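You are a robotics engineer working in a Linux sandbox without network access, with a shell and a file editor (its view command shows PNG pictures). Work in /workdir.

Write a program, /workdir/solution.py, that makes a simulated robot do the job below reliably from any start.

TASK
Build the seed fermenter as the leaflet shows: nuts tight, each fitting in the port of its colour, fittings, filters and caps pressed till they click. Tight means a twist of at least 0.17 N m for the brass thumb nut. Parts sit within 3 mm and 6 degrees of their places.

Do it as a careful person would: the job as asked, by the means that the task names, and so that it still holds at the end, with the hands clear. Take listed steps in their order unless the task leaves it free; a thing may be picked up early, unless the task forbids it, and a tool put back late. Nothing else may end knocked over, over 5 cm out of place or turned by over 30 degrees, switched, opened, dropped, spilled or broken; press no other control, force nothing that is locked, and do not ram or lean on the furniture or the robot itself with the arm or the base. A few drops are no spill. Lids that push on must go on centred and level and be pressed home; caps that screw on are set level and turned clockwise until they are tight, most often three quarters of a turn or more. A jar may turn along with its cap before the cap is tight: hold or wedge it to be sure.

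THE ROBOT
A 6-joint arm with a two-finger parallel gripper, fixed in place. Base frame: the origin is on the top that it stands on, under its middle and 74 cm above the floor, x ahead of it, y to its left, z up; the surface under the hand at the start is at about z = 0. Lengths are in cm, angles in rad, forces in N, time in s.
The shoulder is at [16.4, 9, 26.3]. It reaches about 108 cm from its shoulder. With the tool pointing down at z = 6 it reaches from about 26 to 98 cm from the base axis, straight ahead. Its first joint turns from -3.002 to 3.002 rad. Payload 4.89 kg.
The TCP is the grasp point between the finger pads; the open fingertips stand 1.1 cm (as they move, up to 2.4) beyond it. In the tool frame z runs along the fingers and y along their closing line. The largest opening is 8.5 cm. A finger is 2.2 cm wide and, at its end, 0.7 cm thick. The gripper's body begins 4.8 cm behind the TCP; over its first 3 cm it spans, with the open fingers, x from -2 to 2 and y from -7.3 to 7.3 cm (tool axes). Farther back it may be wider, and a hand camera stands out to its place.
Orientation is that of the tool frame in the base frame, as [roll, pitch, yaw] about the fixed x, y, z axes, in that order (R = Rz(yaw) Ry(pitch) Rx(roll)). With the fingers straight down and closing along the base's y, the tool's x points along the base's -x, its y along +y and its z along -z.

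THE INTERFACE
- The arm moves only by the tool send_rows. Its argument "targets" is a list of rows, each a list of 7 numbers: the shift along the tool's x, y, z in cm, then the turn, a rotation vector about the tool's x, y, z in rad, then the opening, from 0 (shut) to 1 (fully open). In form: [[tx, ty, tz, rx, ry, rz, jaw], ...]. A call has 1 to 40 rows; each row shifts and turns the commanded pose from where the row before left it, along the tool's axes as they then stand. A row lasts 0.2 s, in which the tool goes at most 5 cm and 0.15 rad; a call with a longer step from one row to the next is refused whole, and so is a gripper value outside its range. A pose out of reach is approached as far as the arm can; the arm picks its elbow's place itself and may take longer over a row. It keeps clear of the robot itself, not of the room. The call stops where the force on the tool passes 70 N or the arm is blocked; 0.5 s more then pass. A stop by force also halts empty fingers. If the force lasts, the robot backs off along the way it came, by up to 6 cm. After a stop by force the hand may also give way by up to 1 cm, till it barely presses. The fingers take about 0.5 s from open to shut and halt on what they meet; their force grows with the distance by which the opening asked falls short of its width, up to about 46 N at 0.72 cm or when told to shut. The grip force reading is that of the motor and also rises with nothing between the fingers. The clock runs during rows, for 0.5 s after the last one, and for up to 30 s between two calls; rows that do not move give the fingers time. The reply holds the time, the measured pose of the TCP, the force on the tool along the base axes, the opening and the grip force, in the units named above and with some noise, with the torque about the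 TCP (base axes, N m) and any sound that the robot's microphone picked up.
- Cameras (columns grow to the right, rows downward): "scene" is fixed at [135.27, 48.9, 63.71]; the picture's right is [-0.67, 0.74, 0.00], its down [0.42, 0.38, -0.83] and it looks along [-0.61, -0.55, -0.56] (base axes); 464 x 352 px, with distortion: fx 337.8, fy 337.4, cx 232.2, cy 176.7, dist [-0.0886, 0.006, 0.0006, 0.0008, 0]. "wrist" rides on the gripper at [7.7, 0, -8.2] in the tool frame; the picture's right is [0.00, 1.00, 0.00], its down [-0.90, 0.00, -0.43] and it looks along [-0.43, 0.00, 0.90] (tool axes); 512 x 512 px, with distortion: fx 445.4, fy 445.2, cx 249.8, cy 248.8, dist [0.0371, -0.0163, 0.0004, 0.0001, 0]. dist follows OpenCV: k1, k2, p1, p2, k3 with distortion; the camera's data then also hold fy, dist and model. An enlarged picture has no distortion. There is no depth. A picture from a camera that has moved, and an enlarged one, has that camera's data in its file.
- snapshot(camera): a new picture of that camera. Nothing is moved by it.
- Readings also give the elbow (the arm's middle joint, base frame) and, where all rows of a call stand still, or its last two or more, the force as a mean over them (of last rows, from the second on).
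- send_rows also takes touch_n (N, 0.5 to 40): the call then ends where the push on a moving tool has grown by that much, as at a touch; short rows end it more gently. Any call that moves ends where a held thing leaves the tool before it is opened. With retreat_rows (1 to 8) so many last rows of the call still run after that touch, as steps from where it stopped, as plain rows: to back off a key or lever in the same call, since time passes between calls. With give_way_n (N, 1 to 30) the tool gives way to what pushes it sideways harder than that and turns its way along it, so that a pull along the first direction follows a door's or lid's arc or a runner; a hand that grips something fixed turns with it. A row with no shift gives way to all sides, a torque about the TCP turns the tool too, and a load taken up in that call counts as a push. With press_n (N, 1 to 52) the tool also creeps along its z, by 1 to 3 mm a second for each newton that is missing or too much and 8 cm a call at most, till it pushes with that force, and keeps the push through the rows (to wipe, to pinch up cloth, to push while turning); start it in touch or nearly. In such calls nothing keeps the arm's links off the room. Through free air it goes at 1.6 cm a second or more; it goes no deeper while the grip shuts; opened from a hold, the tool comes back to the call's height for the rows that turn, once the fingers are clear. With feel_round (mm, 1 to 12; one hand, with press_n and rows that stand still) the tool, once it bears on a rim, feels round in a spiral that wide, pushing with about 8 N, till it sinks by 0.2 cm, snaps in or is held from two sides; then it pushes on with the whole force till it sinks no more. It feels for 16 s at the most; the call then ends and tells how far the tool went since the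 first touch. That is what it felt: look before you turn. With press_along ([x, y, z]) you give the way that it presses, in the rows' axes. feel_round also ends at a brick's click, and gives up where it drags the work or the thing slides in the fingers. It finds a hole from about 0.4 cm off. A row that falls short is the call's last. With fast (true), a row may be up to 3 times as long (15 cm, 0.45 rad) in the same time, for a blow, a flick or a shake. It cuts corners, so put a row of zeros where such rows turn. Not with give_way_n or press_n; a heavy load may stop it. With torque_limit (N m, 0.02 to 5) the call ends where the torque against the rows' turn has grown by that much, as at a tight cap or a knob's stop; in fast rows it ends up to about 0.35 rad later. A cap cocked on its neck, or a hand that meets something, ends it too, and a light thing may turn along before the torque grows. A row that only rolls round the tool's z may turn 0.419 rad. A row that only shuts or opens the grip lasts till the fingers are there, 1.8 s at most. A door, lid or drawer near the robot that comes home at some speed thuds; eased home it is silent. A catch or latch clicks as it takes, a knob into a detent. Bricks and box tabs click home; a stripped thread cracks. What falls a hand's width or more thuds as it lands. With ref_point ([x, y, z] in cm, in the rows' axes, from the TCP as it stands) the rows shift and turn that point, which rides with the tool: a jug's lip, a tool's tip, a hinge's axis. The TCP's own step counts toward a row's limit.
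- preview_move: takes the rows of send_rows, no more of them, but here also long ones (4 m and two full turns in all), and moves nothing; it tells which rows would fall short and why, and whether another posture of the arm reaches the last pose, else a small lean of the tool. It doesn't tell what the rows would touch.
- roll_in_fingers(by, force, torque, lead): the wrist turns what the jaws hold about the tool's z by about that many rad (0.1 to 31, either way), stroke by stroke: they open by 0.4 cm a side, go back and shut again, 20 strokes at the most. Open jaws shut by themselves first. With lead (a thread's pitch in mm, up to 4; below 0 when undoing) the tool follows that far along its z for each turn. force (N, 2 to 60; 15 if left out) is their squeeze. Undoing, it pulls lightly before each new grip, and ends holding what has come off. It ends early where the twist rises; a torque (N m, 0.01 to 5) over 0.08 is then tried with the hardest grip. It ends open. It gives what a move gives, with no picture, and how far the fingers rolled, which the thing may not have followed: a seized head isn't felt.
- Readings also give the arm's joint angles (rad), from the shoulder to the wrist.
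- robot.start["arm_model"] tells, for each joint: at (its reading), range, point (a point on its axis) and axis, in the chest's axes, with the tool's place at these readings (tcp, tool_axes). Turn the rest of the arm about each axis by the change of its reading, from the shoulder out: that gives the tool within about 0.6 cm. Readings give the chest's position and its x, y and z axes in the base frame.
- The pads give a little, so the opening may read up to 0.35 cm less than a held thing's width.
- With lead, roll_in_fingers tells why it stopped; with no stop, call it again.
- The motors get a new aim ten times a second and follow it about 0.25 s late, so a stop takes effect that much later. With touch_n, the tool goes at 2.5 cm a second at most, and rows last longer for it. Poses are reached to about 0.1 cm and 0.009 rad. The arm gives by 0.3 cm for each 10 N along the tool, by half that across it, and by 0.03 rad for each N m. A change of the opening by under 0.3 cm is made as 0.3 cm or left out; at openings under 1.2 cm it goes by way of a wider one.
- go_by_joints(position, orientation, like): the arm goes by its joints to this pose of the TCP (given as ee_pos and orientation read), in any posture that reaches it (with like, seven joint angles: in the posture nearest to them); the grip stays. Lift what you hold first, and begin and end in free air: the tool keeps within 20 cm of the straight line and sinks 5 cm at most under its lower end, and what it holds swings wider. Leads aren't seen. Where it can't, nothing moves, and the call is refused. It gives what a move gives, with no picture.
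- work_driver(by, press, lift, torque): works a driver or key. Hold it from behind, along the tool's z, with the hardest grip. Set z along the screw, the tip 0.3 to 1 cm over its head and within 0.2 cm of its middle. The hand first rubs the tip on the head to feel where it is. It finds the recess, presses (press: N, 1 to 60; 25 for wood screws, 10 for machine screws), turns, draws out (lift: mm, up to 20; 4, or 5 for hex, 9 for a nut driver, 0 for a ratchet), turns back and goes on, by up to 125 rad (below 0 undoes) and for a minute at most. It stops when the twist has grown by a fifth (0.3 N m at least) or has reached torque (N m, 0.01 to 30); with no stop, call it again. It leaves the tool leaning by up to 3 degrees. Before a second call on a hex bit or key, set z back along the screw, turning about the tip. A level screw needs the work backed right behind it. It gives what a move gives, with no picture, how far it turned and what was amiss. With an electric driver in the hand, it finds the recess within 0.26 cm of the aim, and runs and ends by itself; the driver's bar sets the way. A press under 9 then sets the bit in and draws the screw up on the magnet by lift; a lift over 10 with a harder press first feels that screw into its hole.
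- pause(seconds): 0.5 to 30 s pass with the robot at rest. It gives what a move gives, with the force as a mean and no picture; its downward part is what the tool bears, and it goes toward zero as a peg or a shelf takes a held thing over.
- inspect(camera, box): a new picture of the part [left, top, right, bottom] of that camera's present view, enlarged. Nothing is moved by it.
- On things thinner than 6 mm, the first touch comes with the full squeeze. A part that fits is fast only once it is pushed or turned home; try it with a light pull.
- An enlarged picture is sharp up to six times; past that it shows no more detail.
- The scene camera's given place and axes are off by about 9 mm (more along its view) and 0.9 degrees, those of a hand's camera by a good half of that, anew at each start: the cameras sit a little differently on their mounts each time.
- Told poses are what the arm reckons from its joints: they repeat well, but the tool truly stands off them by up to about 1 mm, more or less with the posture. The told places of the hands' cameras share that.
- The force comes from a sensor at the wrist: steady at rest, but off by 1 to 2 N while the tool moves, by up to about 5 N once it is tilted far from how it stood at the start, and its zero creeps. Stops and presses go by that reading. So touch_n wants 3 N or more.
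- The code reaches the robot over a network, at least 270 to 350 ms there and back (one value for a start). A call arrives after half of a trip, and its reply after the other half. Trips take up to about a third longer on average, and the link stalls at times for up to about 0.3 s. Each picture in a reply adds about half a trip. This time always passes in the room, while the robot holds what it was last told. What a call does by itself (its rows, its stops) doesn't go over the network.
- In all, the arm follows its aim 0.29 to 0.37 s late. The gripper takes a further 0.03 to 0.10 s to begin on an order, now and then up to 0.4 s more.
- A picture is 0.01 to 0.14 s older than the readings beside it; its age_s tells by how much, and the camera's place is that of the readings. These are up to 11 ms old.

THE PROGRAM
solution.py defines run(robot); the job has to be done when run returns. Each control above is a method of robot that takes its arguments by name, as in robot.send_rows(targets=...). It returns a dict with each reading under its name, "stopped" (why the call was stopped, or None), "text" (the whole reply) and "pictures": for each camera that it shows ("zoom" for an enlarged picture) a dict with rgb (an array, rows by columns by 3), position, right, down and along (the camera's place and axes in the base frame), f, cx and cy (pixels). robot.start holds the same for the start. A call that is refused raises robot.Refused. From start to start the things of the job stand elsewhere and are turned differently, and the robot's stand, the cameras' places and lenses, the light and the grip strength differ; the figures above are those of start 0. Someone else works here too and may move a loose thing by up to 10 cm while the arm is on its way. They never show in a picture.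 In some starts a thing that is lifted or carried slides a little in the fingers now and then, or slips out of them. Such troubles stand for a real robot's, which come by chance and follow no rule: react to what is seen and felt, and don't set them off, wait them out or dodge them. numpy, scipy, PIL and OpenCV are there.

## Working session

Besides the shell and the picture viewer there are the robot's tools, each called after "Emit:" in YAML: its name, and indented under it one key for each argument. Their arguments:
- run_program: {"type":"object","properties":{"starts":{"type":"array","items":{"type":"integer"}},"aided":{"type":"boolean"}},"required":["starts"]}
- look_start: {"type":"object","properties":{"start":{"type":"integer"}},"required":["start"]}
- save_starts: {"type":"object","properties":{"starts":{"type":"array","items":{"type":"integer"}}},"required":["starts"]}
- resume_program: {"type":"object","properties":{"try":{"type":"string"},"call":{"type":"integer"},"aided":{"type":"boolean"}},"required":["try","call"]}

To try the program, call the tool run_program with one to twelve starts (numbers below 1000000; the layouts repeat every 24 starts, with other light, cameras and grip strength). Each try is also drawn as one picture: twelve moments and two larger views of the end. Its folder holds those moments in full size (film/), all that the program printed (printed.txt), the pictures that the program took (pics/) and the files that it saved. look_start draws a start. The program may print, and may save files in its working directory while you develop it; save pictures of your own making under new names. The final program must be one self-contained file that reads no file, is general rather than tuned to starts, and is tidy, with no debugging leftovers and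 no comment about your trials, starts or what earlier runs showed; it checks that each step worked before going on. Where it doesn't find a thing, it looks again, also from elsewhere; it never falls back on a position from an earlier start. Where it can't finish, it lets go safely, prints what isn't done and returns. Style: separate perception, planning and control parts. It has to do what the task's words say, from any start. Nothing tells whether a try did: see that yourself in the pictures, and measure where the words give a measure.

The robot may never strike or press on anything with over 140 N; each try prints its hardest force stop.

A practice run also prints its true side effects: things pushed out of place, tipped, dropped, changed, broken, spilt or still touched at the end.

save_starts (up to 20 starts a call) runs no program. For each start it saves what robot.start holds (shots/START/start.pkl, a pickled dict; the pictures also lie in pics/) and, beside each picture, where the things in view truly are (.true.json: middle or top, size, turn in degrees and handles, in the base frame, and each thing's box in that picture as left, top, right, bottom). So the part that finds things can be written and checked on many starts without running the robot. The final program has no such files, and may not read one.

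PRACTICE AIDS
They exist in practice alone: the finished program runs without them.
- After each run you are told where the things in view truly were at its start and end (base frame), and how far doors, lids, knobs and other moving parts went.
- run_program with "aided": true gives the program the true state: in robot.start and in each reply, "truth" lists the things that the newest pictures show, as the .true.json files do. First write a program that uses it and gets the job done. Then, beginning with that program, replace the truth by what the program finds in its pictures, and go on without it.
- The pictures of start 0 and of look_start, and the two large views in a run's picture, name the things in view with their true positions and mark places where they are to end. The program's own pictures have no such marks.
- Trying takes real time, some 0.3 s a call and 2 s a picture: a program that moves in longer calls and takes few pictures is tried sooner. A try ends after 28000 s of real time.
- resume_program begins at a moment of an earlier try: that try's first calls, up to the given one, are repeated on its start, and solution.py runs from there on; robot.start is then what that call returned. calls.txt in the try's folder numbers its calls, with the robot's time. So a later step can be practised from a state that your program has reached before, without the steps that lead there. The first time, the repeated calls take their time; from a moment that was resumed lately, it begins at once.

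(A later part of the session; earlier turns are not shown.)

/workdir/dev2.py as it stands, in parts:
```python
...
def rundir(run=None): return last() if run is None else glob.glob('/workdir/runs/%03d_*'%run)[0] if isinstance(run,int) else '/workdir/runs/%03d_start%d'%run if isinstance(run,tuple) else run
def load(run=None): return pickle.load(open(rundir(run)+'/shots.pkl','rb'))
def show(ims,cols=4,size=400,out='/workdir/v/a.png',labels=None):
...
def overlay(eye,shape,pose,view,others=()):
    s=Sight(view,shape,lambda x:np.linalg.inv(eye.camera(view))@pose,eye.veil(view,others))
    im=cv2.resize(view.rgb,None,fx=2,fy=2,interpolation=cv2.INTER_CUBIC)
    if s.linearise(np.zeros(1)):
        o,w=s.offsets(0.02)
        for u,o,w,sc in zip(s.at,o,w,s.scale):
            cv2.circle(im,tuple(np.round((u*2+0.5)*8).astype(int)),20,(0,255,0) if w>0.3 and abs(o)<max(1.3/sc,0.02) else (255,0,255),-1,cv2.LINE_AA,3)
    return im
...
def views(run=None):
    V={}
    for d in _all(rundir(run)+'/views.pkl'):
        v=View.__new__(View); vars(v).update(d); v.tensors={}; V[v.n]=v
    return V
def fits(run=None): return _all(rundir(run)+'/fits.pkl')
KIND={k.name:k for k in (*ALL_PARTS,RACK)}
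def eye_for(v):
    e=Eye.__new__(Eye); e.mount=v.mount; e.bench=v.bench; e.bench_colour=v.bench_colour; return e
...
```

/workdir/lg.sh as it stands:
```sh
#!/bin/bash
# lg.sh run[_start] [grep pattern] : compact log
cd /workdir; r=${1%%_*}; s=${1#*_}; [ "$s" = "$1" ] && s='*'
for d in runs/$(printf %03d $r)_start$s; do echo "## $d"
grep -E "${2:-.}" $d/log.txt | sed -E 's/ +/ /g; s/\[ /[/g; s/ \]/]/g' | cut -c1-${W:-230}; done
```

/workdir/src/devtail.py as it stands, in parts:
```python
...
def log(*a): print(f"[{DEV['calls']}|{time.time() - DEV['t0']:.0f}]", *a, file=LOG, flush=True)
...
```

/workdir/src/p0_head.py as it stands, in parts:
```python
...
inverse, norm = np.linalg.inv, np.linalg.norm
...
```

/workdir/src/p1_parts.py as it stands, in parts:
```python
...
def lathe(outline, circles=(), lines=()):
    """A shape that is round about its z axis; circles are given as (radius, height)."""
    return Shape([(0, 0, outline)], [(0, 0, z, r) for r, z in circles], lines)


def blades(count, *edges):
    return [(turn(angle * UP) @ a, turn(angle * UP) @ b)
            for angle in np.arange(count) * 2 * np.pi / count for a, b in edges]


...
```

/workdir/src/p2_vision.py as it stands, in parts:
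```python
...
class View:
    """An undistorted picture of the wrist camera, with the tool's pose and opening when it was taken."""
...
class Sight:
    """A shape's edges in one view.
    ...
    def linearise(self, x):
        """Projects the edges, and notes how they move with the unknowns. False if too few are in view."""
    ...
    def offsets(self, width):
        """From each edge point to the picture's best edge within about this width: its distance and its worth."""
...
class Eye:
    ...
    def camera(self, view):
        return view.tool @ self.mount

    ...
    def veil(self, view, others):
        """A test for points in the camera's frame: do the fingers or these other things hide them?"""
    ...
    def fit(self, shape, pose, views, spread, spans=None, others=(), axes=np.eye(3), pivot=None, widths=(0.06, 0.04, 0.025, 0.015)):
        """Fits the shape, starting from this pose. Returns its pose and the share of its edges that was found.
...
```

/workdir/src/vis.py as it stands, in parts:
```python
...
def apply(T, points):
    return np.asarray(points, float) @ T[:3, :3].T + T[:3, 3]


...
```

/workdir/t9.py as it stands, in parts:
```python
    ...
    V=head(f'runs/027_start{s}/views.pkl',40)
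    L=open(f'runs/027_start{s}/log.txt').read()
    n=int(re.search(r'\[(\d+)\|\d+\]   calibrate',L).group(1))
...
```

```bash
cd /workdir; for s in 0 1 4 7 8 9; do grep "in hand" runs/027_start$s/log.txt | sed -E 's/ +/ /g; s/\[ /[/g' | awk -v s=$s '{print s, $0}'; done | python3 -c "
import sys,re
import numpy as np
rows=[]
for l in sys.stdin:
    m=re.match(r'(\d+) \[(\d+)\|\d+\] in hand (.*) q ([\d.]+)>([\d.]+) d \[(.*)\]',l)
    s,n,name,q0,q1,d=m.groups(); d=np.array(d.split(),float); rows.append((name,int(s),int(n),float(q0),float(q1),d))
from collections import defaultdict
D=defaultdict(list)
for r in rows: D[r[0]].append(r)
for k,R in D.items():
    q=np.array([r[3] for r in R]); print(k,len(R),'q0 pct',np.percentile(q,[10,50,90]).round(2))
    for r in R:
        if np.abs(r[5][:3]).max()>0.07 or np.abs(r[5][3:5]).max()>2: print('     ',r[1:5],r[5])
"
```

```text
turbine 20 q0 pct [0.64 0.68 0.74]
      (0, 90, 0.55, 0.64) [ 0.08  0.    0.01 -0.02  2.62  0.2 ]
sleeve 18 q0 pct [0.72 0.85 0.89]
impeller 19 q0 pct [0.51 0.67 0.73]
      (1, 100, 0.22, 0.43) [-0.18  0.08  0.3  -0.07  1.74  1.56]
      (1, 102, 0.48, 0.65) [ 0.13  0.05 -0.18 -0.07 -0.47 -1.15]
      (9, 101, 0.52, 0.62) [ 0.11  0.04 -0.14 -0.04  0.35 -0.41]
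spindle cap 18 q0 pct [0.78 0.88 0.95]
seal ring 21 q0 pct [0.51 0.77 0.83]
      (0, 174, 0.51, 0.79) [-0.19 -0.03  0.02  0.12  0.5   0.78]
      (1, 147, 0.32, 0.44) [ 0.05 -0.03  0.19  0.01 -9.76  1.23]
      (1, 151, 0.51, 0.61) [-0.49 -0.08  0.76  0.02  6.78  4.52]
head plate 18 q0 pct [0.9  0.92 0.94]
thumb nut 66 q0 pct [0.41 0.64 0.69]
      (1, 211, 0.22, 0.73) [ 0.06 -0.01  0.18  0.    0.87 -0.  ]
      (4, 207, 0.57, 0.66) [ 0.17 -0.   -0.17  0.    1.43 -0.  ]
      (4, 248, 0.58, 0.64) [ 0.18  0.03 -0.25 -0.01  1.94  0.  ]
      (4, 278, 0.1, 0.69) [ 0.35  0.01 -0.01 -0.    1.73  0.  ]
      (4, 291, 0.6, 0.65) [ 0.2  -0.02 -0.19 -0.01  1.99  0.  ]
      (7, 214, 0.47, 0.65) [ 0.13  0.06 -0.1  -0.    2.12 -0.  ]
      (8, 446, 0.31, 0.49) [ 0.06 -0.01  0.2  -0.01  5.27  0.  ]
      (8, 448, 0.16, 0.57) [-4.500e-01  3.000e-02  2.000e-01 -1.000e-02 -3.392e+01  0.000e+00]
      (8, 476, 0.36, 0.52) [ 0.21  0.    0.1  -0.01  8.17  0.  ]
      (8, 478, 0.24, 0.35) [-8.00e-02  1.00e-02  3.40e-01 -0.00e+00 -2.17e+01  0.00e+00]
      (8, 518, 0.35, 0.52) [ 0.26 -0.03 -0.03 -0.03  8.91 -0.  ]
      (9, 226, 0.46, 0.71) [ 0.14  0.06 -0.12  0.01  1.68  0.  ]
blanking bung 14 q0 pct [0.62 0.76 0.8 ]
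      (1, 413, 0.4, 0.8) [-0.    0.01  0.26  0.03  0.11 -0.  ]
      (7, 441, 0.6, 0.66) [-0.09  0.01  0.23 -0.    6.36 -0.  ]
acidity probe 17 q0 pct [0.57 0.63 0.66]
      (1, 445, 0.56, 0.62) [-0.04  0.01  0.08 -0.2   0.41 -0.  ]
      (9, 441, 0.58, 0.66) [-0.08  0.    0.14  0.19  0.91  0.  ]
oxygen probe 13 q0 pct [0.36 0.49 0.54]
      (0, 496, 0.44, 0.48) [ 0.07 -0.03 -0.05 -0.09  4.1   0.  ]
      (0, 502, 0.48, 0.54) [-0.11 -0.01  0.14  0.12 -3.33 -0.  ]
      (7, 522, 0.27, 0.43) [-0.16  0.04 -0.7  -0.12  6.92 -0.02]
      (7, 524, 0.34, 0.52) [ 0.31  0.01 -0.35  0.1  -5.33 -0.  ]
      (9, 472, 0.47, 0.51) [ 0.11 -0.03 -0.19  0.2  -0.48 -0.  ]
temperature sensor 14 q0 pct [0.64 0.76 0.81]
air sparger 15 q0 pct [0.64 0.72 0.76]
sample pipe 13 q0 pct [0.64 0.79 0.84]
condenser 12 q0 pct [0.71 0.76 0.81]
sample cap 12 q0 pct [0.55 0.72 0.83]
      (0, 647, 0.54, 0.8) [ 0.19  0.06 -0.15 -0.03  2.3   0.  ]
      (9, 620, 0.48, 0.58) [ 0.16  0.01 -0.05 -0.01  7.71 -0.  ]
      (9, 622, 0.59, 0.88) [ 0.03  0.   -0.13  0.01 -5.6  -0.  ]
inlet filter 12 q0 pct [0.75 0.82 0.86]
exhaust filter 12 q0 pct [0.72 0.78 0.86]
```

```bash
cd /workdir; cat > t10.py <<'E'
from dev2 import *
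def some(run,ns):
    V={}
    with open(rundir(run)+'/views.pkl','rb') as f:
        while len(V)<len(ns):
            try: d=pickle.load(f)
            except EOFError: break
            if d['n'] in ns: v=View.__new__(View); vars(v).update(d); v.tensors={}; V[v.n]=v
    return V
if __name__=='__main__':
    ims=[];L=[]
    for s,n in eval(sys.argv[1]):
        v=some((27,s),[n])[n]; F=[f for f in fits((27,s)) if f['views']==[n]]; e=eye_for(v)
        for f in (F[0],max(F,key=lambda f:f['q'])):
            k=KIND[f['name']]; ims.append(overlay(e,k.whole or k.shape,f['pose'],v)); L.append('%d %d %.2f'%(s,n,f['q']))
    show(ims,4,480,labels=L)
E
python3 t10.py "[(4,207),(4,248),(7,214),(9,226),(0,647),(9,620)]"
```

```text
(no output)
```

View /workdir/v/a.png

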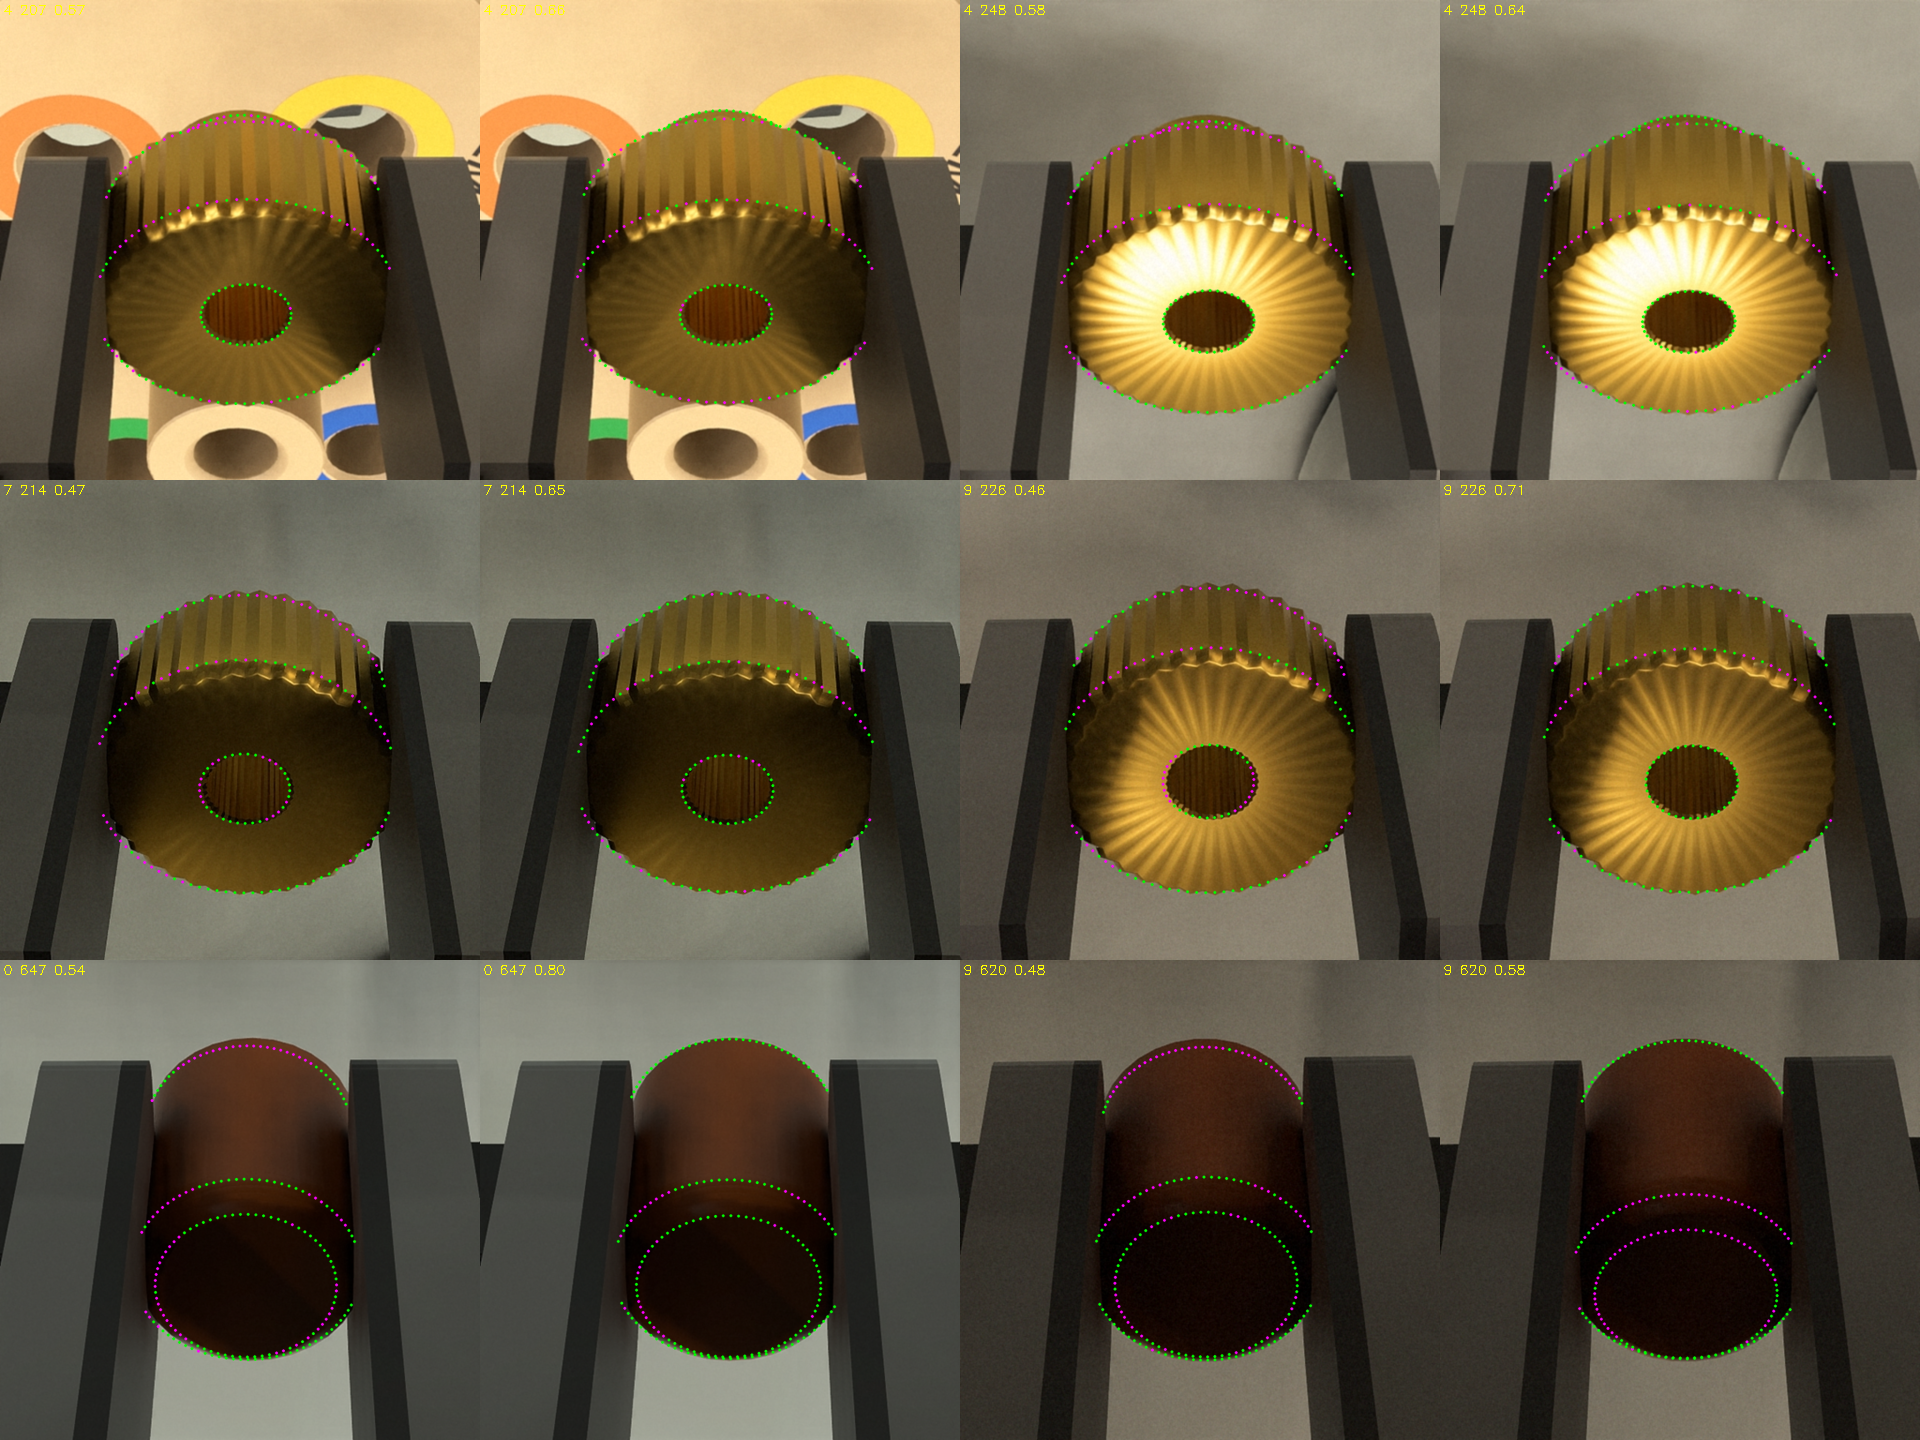

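```bash
cd /workdir; cat > t11.py <<'E'
# collect pick views + in-hand views per kind into small pickles
from dev2 import *
import re
out=[]
for s in (0,1,4,7,8,9):
    V=views((27,s)); F=fits((27,s)); L=open(f'runs/027_start{s}/log.txt').read()
    hand=[(int(n),k) for n,k in re.findall(r'\[(\d+)\|\d+\]     in hand (.*?) q',L)]
    for i,f in enumerate(F):
        if len(f['views'])==2 and f['name'] in KIND and f['name'] not in('vessel',) and abs(f['pose'][2,3]-KIND[f['name']].rest)<0.6:
            n=f['views'][1]
            hs=[]
            for m,k in hand:
                if m>n and k==f['name'] and m<n+12:
                    g=next(g for g in F if g['views']==[m]); hs.append((V[m],g['start']))
            out.append(dict(s=s,name=f['name'],pose=f['pose'],q=f['q'],views=[V[k] for k in f['views']],others=f['others'],hand=hs[:3],bench=V[n].bench))
for name in set(o['name'] for o in out): pickle.dump([o for o in out if o['name']==name],open('v/picks_%s.pkl'%name.replace(' ','_'),'wb'))
from collections import defaultdict
D=defaultdict(list)
for o in out: D[o['name']].append((o['pose'][2,3]-o['bench']-KIND[o['name']].rest,o['q']))
for k,v in D.items(): print(k,np.array(v).T.round(2).tolist())
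E
python3 t11.py; ls -la v/picks*
```

```text
turbine [[-0.03, 0.01, -0.06, 0.06, -0.09, 0.04, -0.0, -0.13, -0.03], [0.78, 0.88, 0.78, 0.75, 0.72, 0.83, 0.78, 0.69, 0.74]]
sleeve [[-0.02, 0.06, -0.04, 0.03, 0.06, 0.05], [0.96, 0.97, 0.92, 0.97, 0.96, 0.95]]
impeller [[-0.01, 0.03, -0.03, -0.02, -0.02, -0.12], [0.69, 0.72, 0.75, 0.7, 0.76, 0.66]]
spindle cap [[-0.1, -0.02, 0.0, 0.01, -0.14, -0.03], [0.99, 0.82, 0.71, 0.86, 0.97, 0.7]]
seal ring [[0.05, -0.06, 0.02, -0.03, 0.02, 0.02], [0.8, 0.8, 0.84, 0.86, 0.8, 0.8]]
head plate [[-0.01, 0.02, 0.0, 0.02, 0.01, 0.03, 0.02, 0.0], [0.94, 0.91, 0.93, 0.94, 0.91, 0.8, 0.91, 0.92]]
thumb nut [[0.03, 0.03, -0.01, 0.08, 0.08, 0.08, 0.0, 0.06, 0.08, 0.08, 0.06, 0.07, 0.07, 0.02, 0.02, 0.04, 0.07, 0.03, -0.01], [0.61, 0.64, 0.66, 0.64, 0.63, 0.61, 0.6, 0.6, 0.66, 0.65, 0.61, 0.67, 0.68, 0.58, 0.68, 0.61, 0.57, 0.6, 0.6]]
blanking bung [[0.03, -0.09, 0.03, -0.01], [0.69, 0.79, 0.67, 0.74]]
acidity probe [[-0.01, 0.03, -0.05, 0.01], [0.83, 0.76, 0.72, 0.71]]
oxygen probe [[-0.0, 0.06, -0.01, -0.1], [0.87, 0.84, 0.65, 0.7]]
temperature sensor [[-0.01, 0.04, 0.01, -0.0], [0.84, 0.85, 0.68, 0.67]]
air sparger [[-0.03, -0.04, -0.08, -0.04], [0.79, 0.76, 0.82, 0.7]]
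sample pipe [[-0.05, -0.05, -0.0, -0.08], [0.81, 0.69, 0.8, 0.64]]
condenser [[-0.02, 0.14, 0.11, -0.02], [0.8, 0.74, 0.69, 0.79]]
sample cap [[0.02, 0.08, 0.07, 0.01], [0.78, 0.86, 0.83, 0.49]]
inlet filter [[-0.02, 0.04, 0.08, 0.01], [0.89, 0.76, 0.65, 0.82]]
exhaust filter [[0.01, 0.06, 0.05, 0.04], [0.86, 0.87, 0.88, 0.79]]
-rw-r--r-- 1 agent agent 15749084 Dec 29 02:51 v/picks_acidity_probe.pkl
-rw-r--r-- 1 agent agent 15746904 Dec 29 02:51 v/picks_air_sparger.pkl
-rw-r--r-- 1 agent agent 15748707 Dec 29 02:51 v/picks_blanking_bung.pkl
-rw-r--r-- 1 agent agent 15746896 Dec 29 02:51 v/picks_condenser.pkl
-rw-r--r-- 1 agent agent 15746743 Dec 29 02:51 v/picks_exhaust_filter.pkl
-rw-r--r-- 1 agent agent 26768907 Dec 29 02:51 v/picks_head_plate.pkl
-rw-r--r-- 1 agent agent 23621494 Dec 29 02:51 v/picks_impeller.pkl
-rw-r--r-- 1 agent agent 15750466 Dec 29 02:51 v/picks_inlet_filter.pkl
-rw-r--r-- 1 agent agent 15748339 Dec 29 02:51 v/picks_oxygen_probe.pkl
-rw-r--r-- 1 agent agent 15748006 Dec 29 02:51 v/picks_sample_cap.pkl
-rw-r--r-- 1 agent agent 15747622 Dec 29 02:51 v/picks_sample_pipe.pkl
-rw-r--r-- 1 agent agent 23620065 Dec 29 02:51 v/picks_seal_ring.pkl
-rw-r--r-- 1 agent agent 23620565 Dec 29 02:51 v/picks_sleeve.pkl
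-rw-r--r-- 1 agent agent 23620079 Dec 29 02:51 v/picks_spindle_cap.pkl
-rw-r--r-- 1 agent agent 15749076 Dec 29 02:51 v/picks_temperature_sensor.pkl
-rw-r--r-- 1 agent agent 74814584 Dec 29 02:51 v/picks_thumb_nut.pkl
-rw-r--r-- 1 agent agent 28347422 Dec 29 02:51 v/picks_turbine.pkl
```

```bash
cd /workdir; python3 t10.py "[(0,496),(7,522),(1,100),(1,102),(1,147),(1,151)]"
```

```text
(no output)
```

View /workdir/v/a.png

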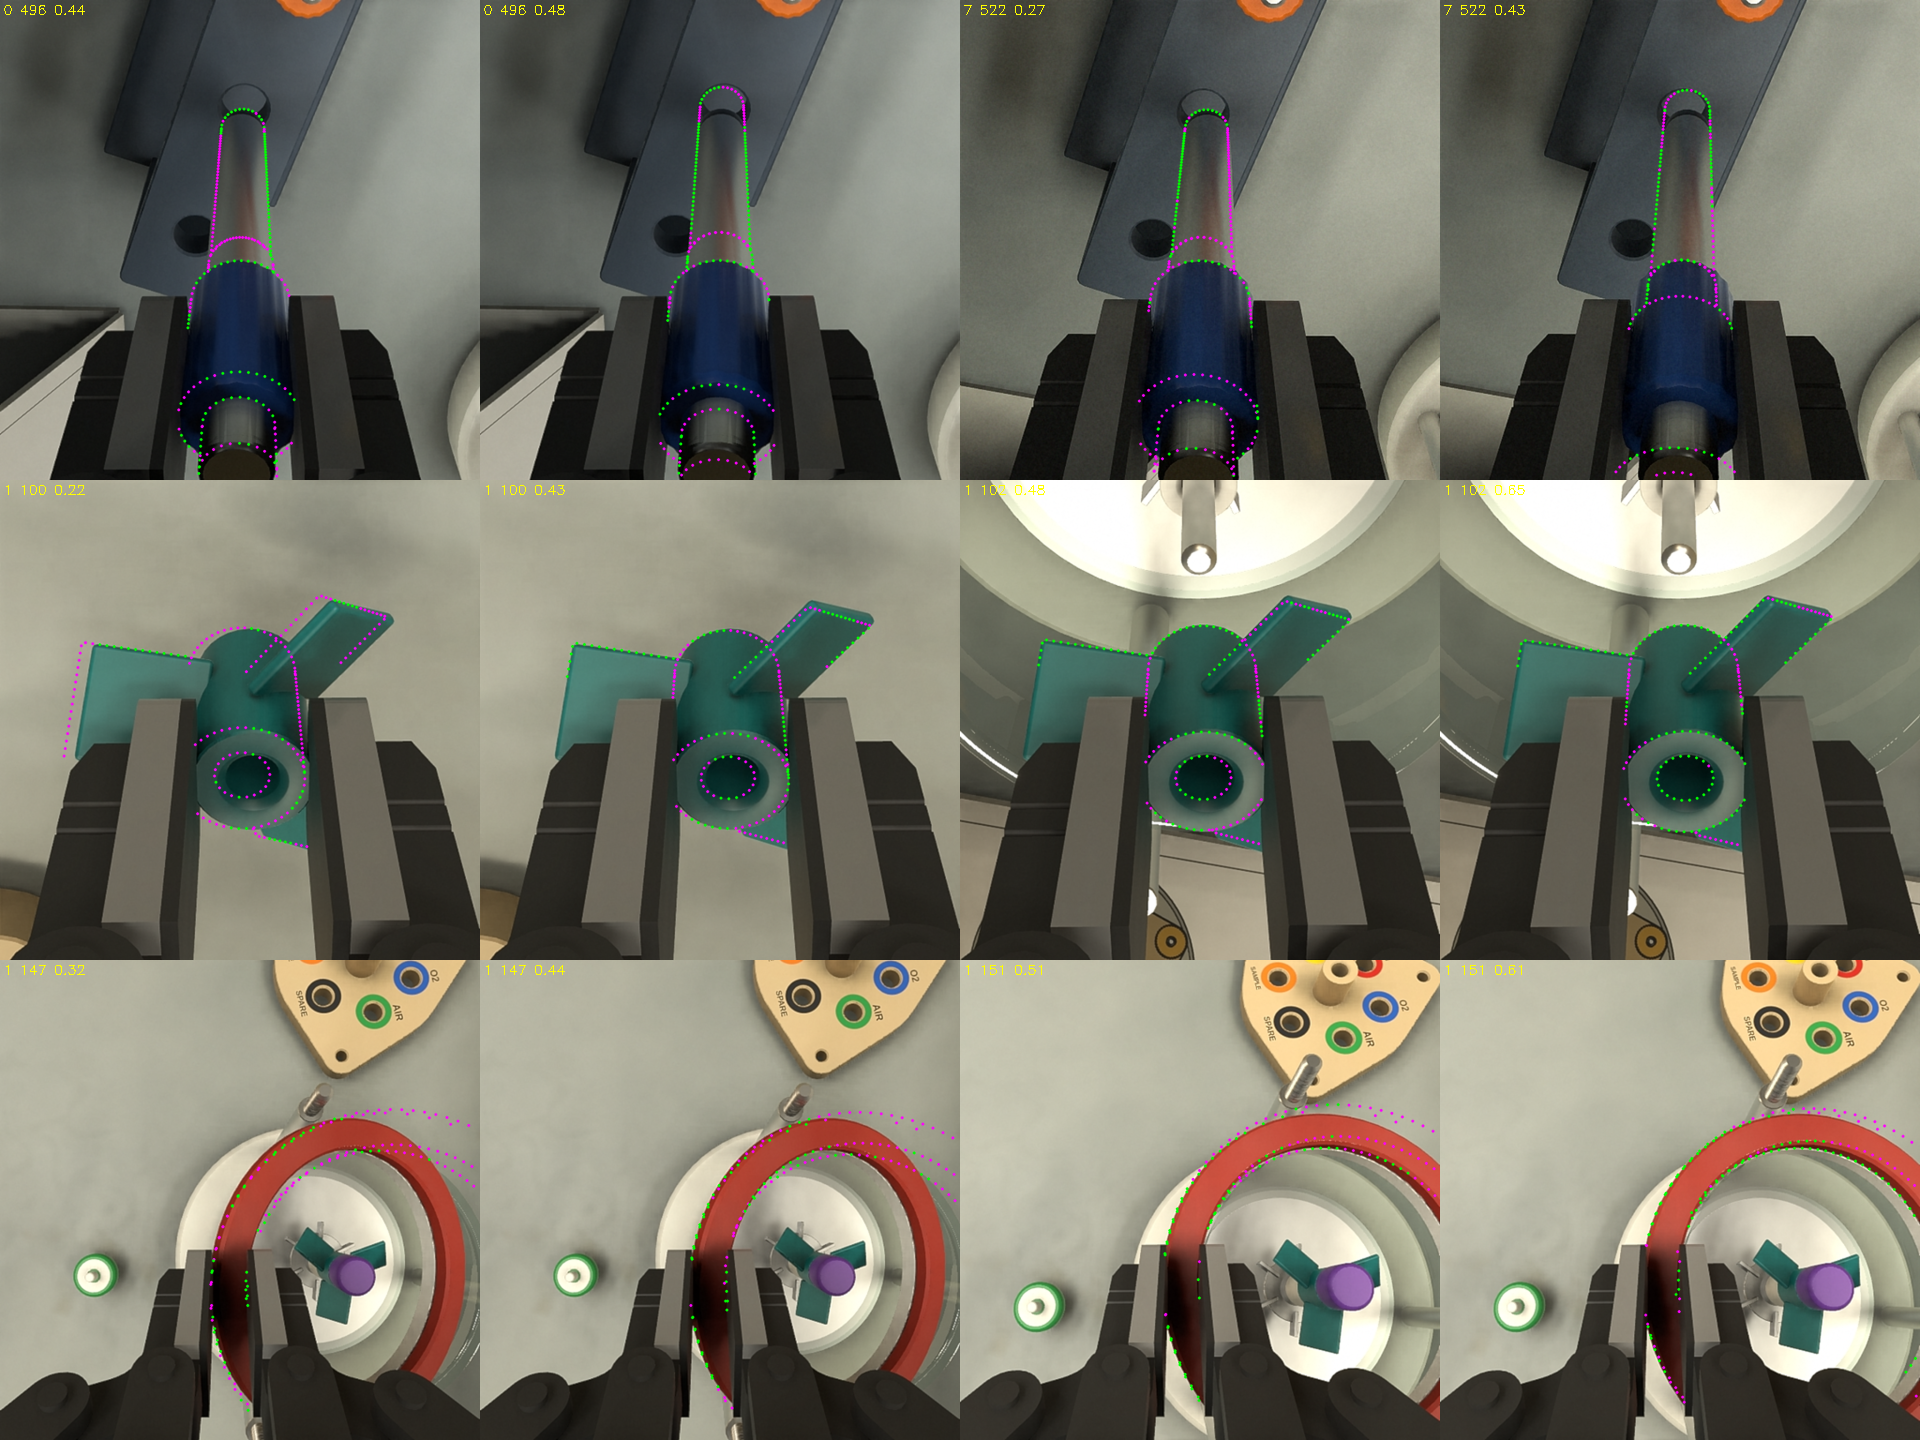

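```bash
cd /workdir; cat > t12.py <<'E'
from dev2 import *
name=sys.argv[1]; O=pickle.load(open('v/picks_%s.pkl'%name.replace(' ','_'),'rb')); K=KIND[name]
M={'thumb nut':(dict(r0=.68,z0=.03,r1=1.19,z1=.68,r2=1.195,z2=1.55,rh=.356,zh=1.63),lambda p:lathe([(p['r0'],p['z0']),(p['r0'],.6),(p['r1'],p['z1']),(p['r2'],p['z2'])],[(p['rh'],p['zh']),(.356,.08)])),
'sample cap':(dict(r0=.7,z0=.05,r1=.7,z1=1.47,r2=.55,z2=1.61),lambda p:lathe([(p['r0'],p['z0']),(p['r1'],p['z1']),(p['r2'],p['z2'])])),
'spindle cap':(dict(r0=.75,z0=.05,r1=.75,z1=1.3,r2=.63,z2=1.41),lambda p:lathe([(p['r0'],p['z0']),(p['r1'],p['z1']),(p['r2'],p['z2'])])),
'oxygen probe':(dict(rs=.59,zs=-8.1,r0=.847,z0=.03,z1=2.9,rt=.5,zt=3.85),lambda p:lathe([(p['rs'],p['zs']),(p['rs'],0),(p['r0'],p['z0']),(p['r0'],p['z1']),(p['rt'],3),(p['rt'],p['zt'])])),
'acidity probe':(dict(ra=.3,za=-8.1,rs=.59,zs=-7.2,r0=.847,z0=.03,z1=2.9,rt=.5,zt=3.85),lambda p:lathe([(p['ra'],p['za']),(p['rs'],p['zs']),(p['rs'],0),(p['r0'],p['z0']),(p['r0'],p['z1']),(p['rt'],3),(p['rt'],p['zt'])])),
'impeller':(dict(r0=.75,z0=.05,z1=2.38,rh=.333,zh=2.3,y1=.62,zb1=1.64,y2=-.61,zb2=.77,R=2.2),lambda p:lathe([(p['r0'],p['z0']),(p['r0'],p['z1'])],[(p['rh'],p['zh'])],blades(3,((.8,p['y1'],p['zb1']),(p['R'],p['y1'],p['zb1'])),((.8,p['y2'],p['zb2']),(p['R'],p['y2'],p['zb2'])),((p['R'],p['y2'],p['zb2']),(p['R'],p['y1'],p['zb1']))))),
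}
p,make=M[name]
def score(shape,verbose=False):
    tot=[]
    for o in O[:12]:
        e=eye_for(o['views'][0]); P=o['pose'].copy(); P[2,3]=o['bench']+K.rest
        qs=[]
        if not K.rest:
            P,q=e.fit(shape,P,o['views'],(1,1,0.004,0,0,0.1*bool(K.period)),widths=(0.04,0.025,0.015)); items=[(P,v) for v in o['views']]
        else: items=[]
        for v,_ in o['hand'][:1+2*bool(K.rest)]:
            held=inverse(o['views'][-1].tool)@P; held[1,3]=0
            H,q=e.fit(shape,v.tool@held,[v],(0.02,0.06,0.02,0.01*bool(K.rest),0.02,0.03*bool(K.period)),None,(),v.tool[:3,:3],apply(v.tool,(0,0,1.5))); items.append((H,v)); qs.append((q,(inverse(v.tool)@H)[1,3]))
        for T,v in items:
            s=Sight(v,shape,lambda x:inverse(e.camera(v))@T,e.veil(v,()))
            s.linearise(np.zeros(1)); g,w=s.offsets(0.02); tot.append(np.mean(w/(1+(g/0.018)**2)))
        if verbose: print(o['s'],np.round(qs,2).tolist(),end=' ')
    return np.mean(tot)
print(name,'old %.3f'%score(K.whole or K.shape)); best=score(make(p),True)
for step in (0.04,0.02,0.01):
    for k in p:
        for sg in (1,-1):
            while True:
                t=dict(p); t[k]=round(t[k]+sg*step*(2 if abs(t[k])>3 else 1),3); s=score(make(t))
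                if s>best+0.0007: best,p=s,t
                else: break
print(); print('%.3f'%best,p); score(make(p),True); print()
E
(python3 t12.py "thumb nut"; python3 t12.py "spindle cap") > /tmp/a.txt & for k in "sample cap" "oxygen probe" "acidity probe" impeller; do python3 t12.py "$k"; done; wait; cat /tmp/a.txt
```

```text
sample cap old 0.625
0 [[0.67, 0.01]] 1 [[0.7, 0.03]] 7 [[0.74, 0.03]] 9 [[0.48, 0.01]] 
0.754 {'r0': 0.71, 'z0': -0.02, 'r1': 0.7, 'z1': 1.49, 'r2': 0.54, 'z2': 1.65}
0 [[0.83, 0.01]] 1 [[0.89, 0.02]] 7 [[0.9, 0.03]] 9 [[0.67, 0.01]] 
oxygen probe old 0.407
0 [[0.7, 0.0], [0.71, 0.0], [0.68, 0.0]] 1 [[0.66, 0.02], [0.69, 0.03], [0.69, 0.03]] 7 [[0.6, 0.03], [0.75, 0.02], [0.75, 0.03]] 9 [[0.44, -0.0], [0.43, -0.0], [0.45, 0.01]] 
0.599 {'rs': 0.6, 'zs': -7.88, 'r0': 0.817, 'z0': -0.03, 'z1': 2.88, 'rt': 0.5, 'zt': 3.85}
0 [[0.71, 0.0], [0.78, 0.0], [0.74, 0.0]] 1 [[0.7, 0.03], [0.72, 0.03], [0.74, 0.03]] 7 [[0.62, 0.03], [0.75, 0.03], [0.75, 0.03]] 9 [[0.57, 0.01], [0.55, 0.01], [0.6, 0.01]] 
acidity probe old 0.523
0 [[0.6, 0.0], [0.71, 0.01], [0.78, 0.01]] 1 [[0.66, 0.01], [0.7, 0.02], [0.71, 0.03]] 7 [[0.57, 0.01], [0.65, 0.03], [0.66, 0.03]] 9 [[0.54, 0.0], [0.68, 0.01], [0.72, 0.01]] 
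0.622 {'ra': 0.4, 'za': -8.1, 'rs': 0.61, 'zs': -7.44, 'r0': 0.847, 'z0': 0.03, 'z1': 2.89, 'rt': 0.5, 'zt': 3.83}
0 [[0.79, 0.01], [0.67, 0.01], [0.74, 0.01]] 1 [[0.68, 0.02], [0.68, 0.02], [0.73, 0.02]] 7 [[0.64, 0.02], [0.67, 0.02], [0.71, 0.02]] 9 [[0.63, 0.01], [0.64, 0.01], [0.72, 0.01]] 
impeller old 0.619
0 [[0.77, 0.01]] 1 [[0.69, 0.01]] 4 [[0.62, 0.04]] 7 [[0.72, 0.02]] 8 [[0.69, -0.01]] 9 [[0.56, 0.02]] 
0.648 {'r0': 0.75, 'z0': 0.03, 'z1': 2.36, 'rh': 0.333, 'zh': 2.3, 'y1': 0.61, 'zb1': 1.62, 'y2': -0.61, 'zb2': 0.77, 'R': 2.21}
0 [[0.81, 0.01]] 1 [[0.7, 0.01]] 4 [[0.69, 0.04]] 7 [[0.72, 0.02]] 8 [[0.7, -0.01]] 9 [[0.62, 0.02]] 
thumb nut old 0.545
0 [[0.68, 0.02]] 0 [[0.71, 0.01]] 0 [[0.71, 0.01]] 1 [[0.52, 0.02]] 1 [[0.5, 0.02]] 1 [[0.58, 0.03]] 4 [[0.64, 0.02]] 4 [[0.56, 0.02]] 4 [[0.32, 0.02]] 4 [[0.55, 0.02]] 7 [[0.59, 0.03]] 7 [[0.67, 0.03]] 
0.619 {'r0': 0.74, 'z0': -0.01, 'r1': 1.21, 'z1': 0.64, 'r2': 1.185, 'z2': 1.55, 'rh': 0.356, 'zh': 1.64}
0 [[0.73, 0.02]] 0 [[0.74, 0.01]] 0 [[0.77, 0.01]] 1 [[0.75, 0.02]] 1 [[0.77, 0.02]] 1 [[0.78, 0.03]] 4 [[0.72, 0.02]] 4 [[0.73, 0.02]] 4 [[0.71, 0.02]] 4 [[0.75, 0.02]] 7 [[0.75, 0.03]] 7 [[0.8, 0.03]] 
spindle cap old 0.717
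0 [[0.94, 0.01]] 1 [[0.84, 0.03]] 4 [[0.91, 0.01]] 7 [[0.74, 0.03]] 8 [[0.84, -0.01]] 9 [[0.71, 0.01]] 
0.764 {'r0': 0.75, 'z0': 0.01, 'r1': 0.75, 'z1': 1.26, 'r2': 0.62, 'z2': 1.39}
0 [[0.94, 0.01]] 1 [[0.84, 0.02]] 4 [[0.91, 0.01]] 7 [[0.72, 0.03]] 8 [[0.87, -0.0]] 9 [[0.79, 0.01]] 
```

```bash
cd /workdir; W=190 ./lg.sh 27_8 | awk -F'[][|]' '$2>=405 && $2<=452' | grep -v attitudes | head -70
```

```text
[405|1698] fit head plate [405] q 0.89 d [-0.038 -0.026 -0.039 -0.066 0.047 0.229] at [70.885 0.608 12.838 0.217 0.6 -178.475]
[408|1702] send_rows 4 [0. 0.07 1.6] {'touch_n': 6} -> z 17.23 F [-1.1, -0.7, 0.8] T [0.12, -0.15, 0.04] o 3.26 g 0.0 
[410|1713] send_rows 16 [0. 0. 0.1] {'torque_limit': 0.08} -> z 17.24 F [-1.2, 0.8, 0.5] T [0.09, -0.09, -0.08] o 2.33 g 16.5 stopped in row 3: the torque grew by the amount asked; the comma
[412|1753] roll_in_fingers 1 [0 0 0] {'by': 6.0, 'force': 15, 'torque': 0.25, 'lead': 1.0} -> z 17.27 F [-1.06, -0.34, 0.58] T [0.03, -0.13, 0.04] o 3.55 g 0.1 the twist at the wrist rose to
[414|1754] gauge thumb nut None q [0.33 0.28 0.24 0.14] [([76.8, 3.7, 14.8], [14.0, 15.7], 0)]
[416|1758] gauge thumb nut None q [0.3 0.28 0.29 0.25] [([76.8, 3.7, 14.8], [14.0, 15.7], 0)]
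[418|1762] gauge thumb nut None q [0.3 0.29 0.26 0.26] [([76.8, 3.7, 14.8], [14.0, 15.7], 0)]
[420|1767] gauge thumb nut None q [0.7 0.24 0.21 0.18] [([76.8, 3.7, 14.8], [14.0, 15.7], 0)]
[420|1767] !! TROUBLE the thumb nut is not where it was
[424|1771] gauge thumb nut None q [0.78 0.29 0.26 0.2] [([76.8, 3.7, 14.8], [14.0, 15.7], 0)]
[426|1774] gauge thumb nut None q [0.31 0.3 0.31 0.26] [([76.8, 3.7, 14.8], [14.0, 15.7], 0)]
[428|1777] gauge thumb nut None q [0.29 0.3 0.27 0.15] [([76.8, 3.7, 14.8], [14.0, 15.7], 0)]
[430|1782] gauge thumb nut None q [0.76 0.35 0.28 0.28] [([76.8, 3.7, 14.8], [14.0, 15.7], 0)]
[430|1782] !! TROUBLE the thumb nut is not where it was
[437|1818] EXAMINE thumb nut [76.9 3.6 14.9] lean 1 low 14.09 q 0.81 [('brass thumb nut', [71.1, -5.8, 14.8], 0), ('brass thumb nut', [64.9, 3.4, 14.8], 0), ('brass thumb nut', [76.8, 3.7, 1
[437|1819] grasp thumb nut yaw -128 tilt 1 1.0s
[440|1825] fit thumb nut [440] q 0.64 d [-0.024 -0.044 -0.031 0. 0. 0.] at [76.854 3.569 14.065 0.378 -0.831 2.306]
[442|1828] send_rows 5 [0.05 0. 1.84] {'touch_n': 6} -> z 17.04 F [-0.8, -0.4, 1.0] T [0.07, -0.11, 0.04] o 3.63 g 0.2 
[443|1829] fit thumb nut [443] q 0.69 d [-0.014 0.037 0.041 0. 0. 0.] at [76.839 3.607 14.107 0.378 -0.831 2.306]
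[443|1829] fit thumb nut [440, 443] q 0.58 d [0.001 -0.023 -0.025 0. 0. 0.] at [76.84 3.584 14.082 0.378 -0.831 2.306]
[445|1842] send_rows 3 [-0.03 -0.01 -2.5] {} -> z 19.10 F [-2.5, -1.2, -19.1] T [-0.23, -0.34, 0.05] o 2.41 g 40.7 
[446|1845] in hand thumb nut q 0.31>0.49 d [0.06 -0.01 0.2 -0.01 5.27 0.]
[447|1854] send_rows 1 [0.19 0.08 -1.99] {} -> z 21.22 F [-2.6, -1.0, -23.3] T [-0.13, -0.21, -0.01] o 2.37 g 40.6 
[448|1857] in hand thumb nut q 0.16>0.57 d [-0.45 0.03 0.2 -0.01 -33.92 0.]
[450|1865] fit head plate [450] q 0.22 d [-0.805 -0.509 -0.002 0.104 -0.024 4.174] at [70.079 0.098 12.836 0.068 0.634 -174.301]
[450|1865] !! TROUBLE the head plate is not where it was
[451|1877] send_rows 4 [-0.25 0.02 -2.99] {} -> z 24.16 F [-0.8, -0.3, 1.0] T [0.07, -0.1, 0.01] o 0.0 g 32.9 stopped in row 4: the held thing left the tool; the commanded pose is 
[452|1879] !! TROUBLE the thumb nut is not where it was
```

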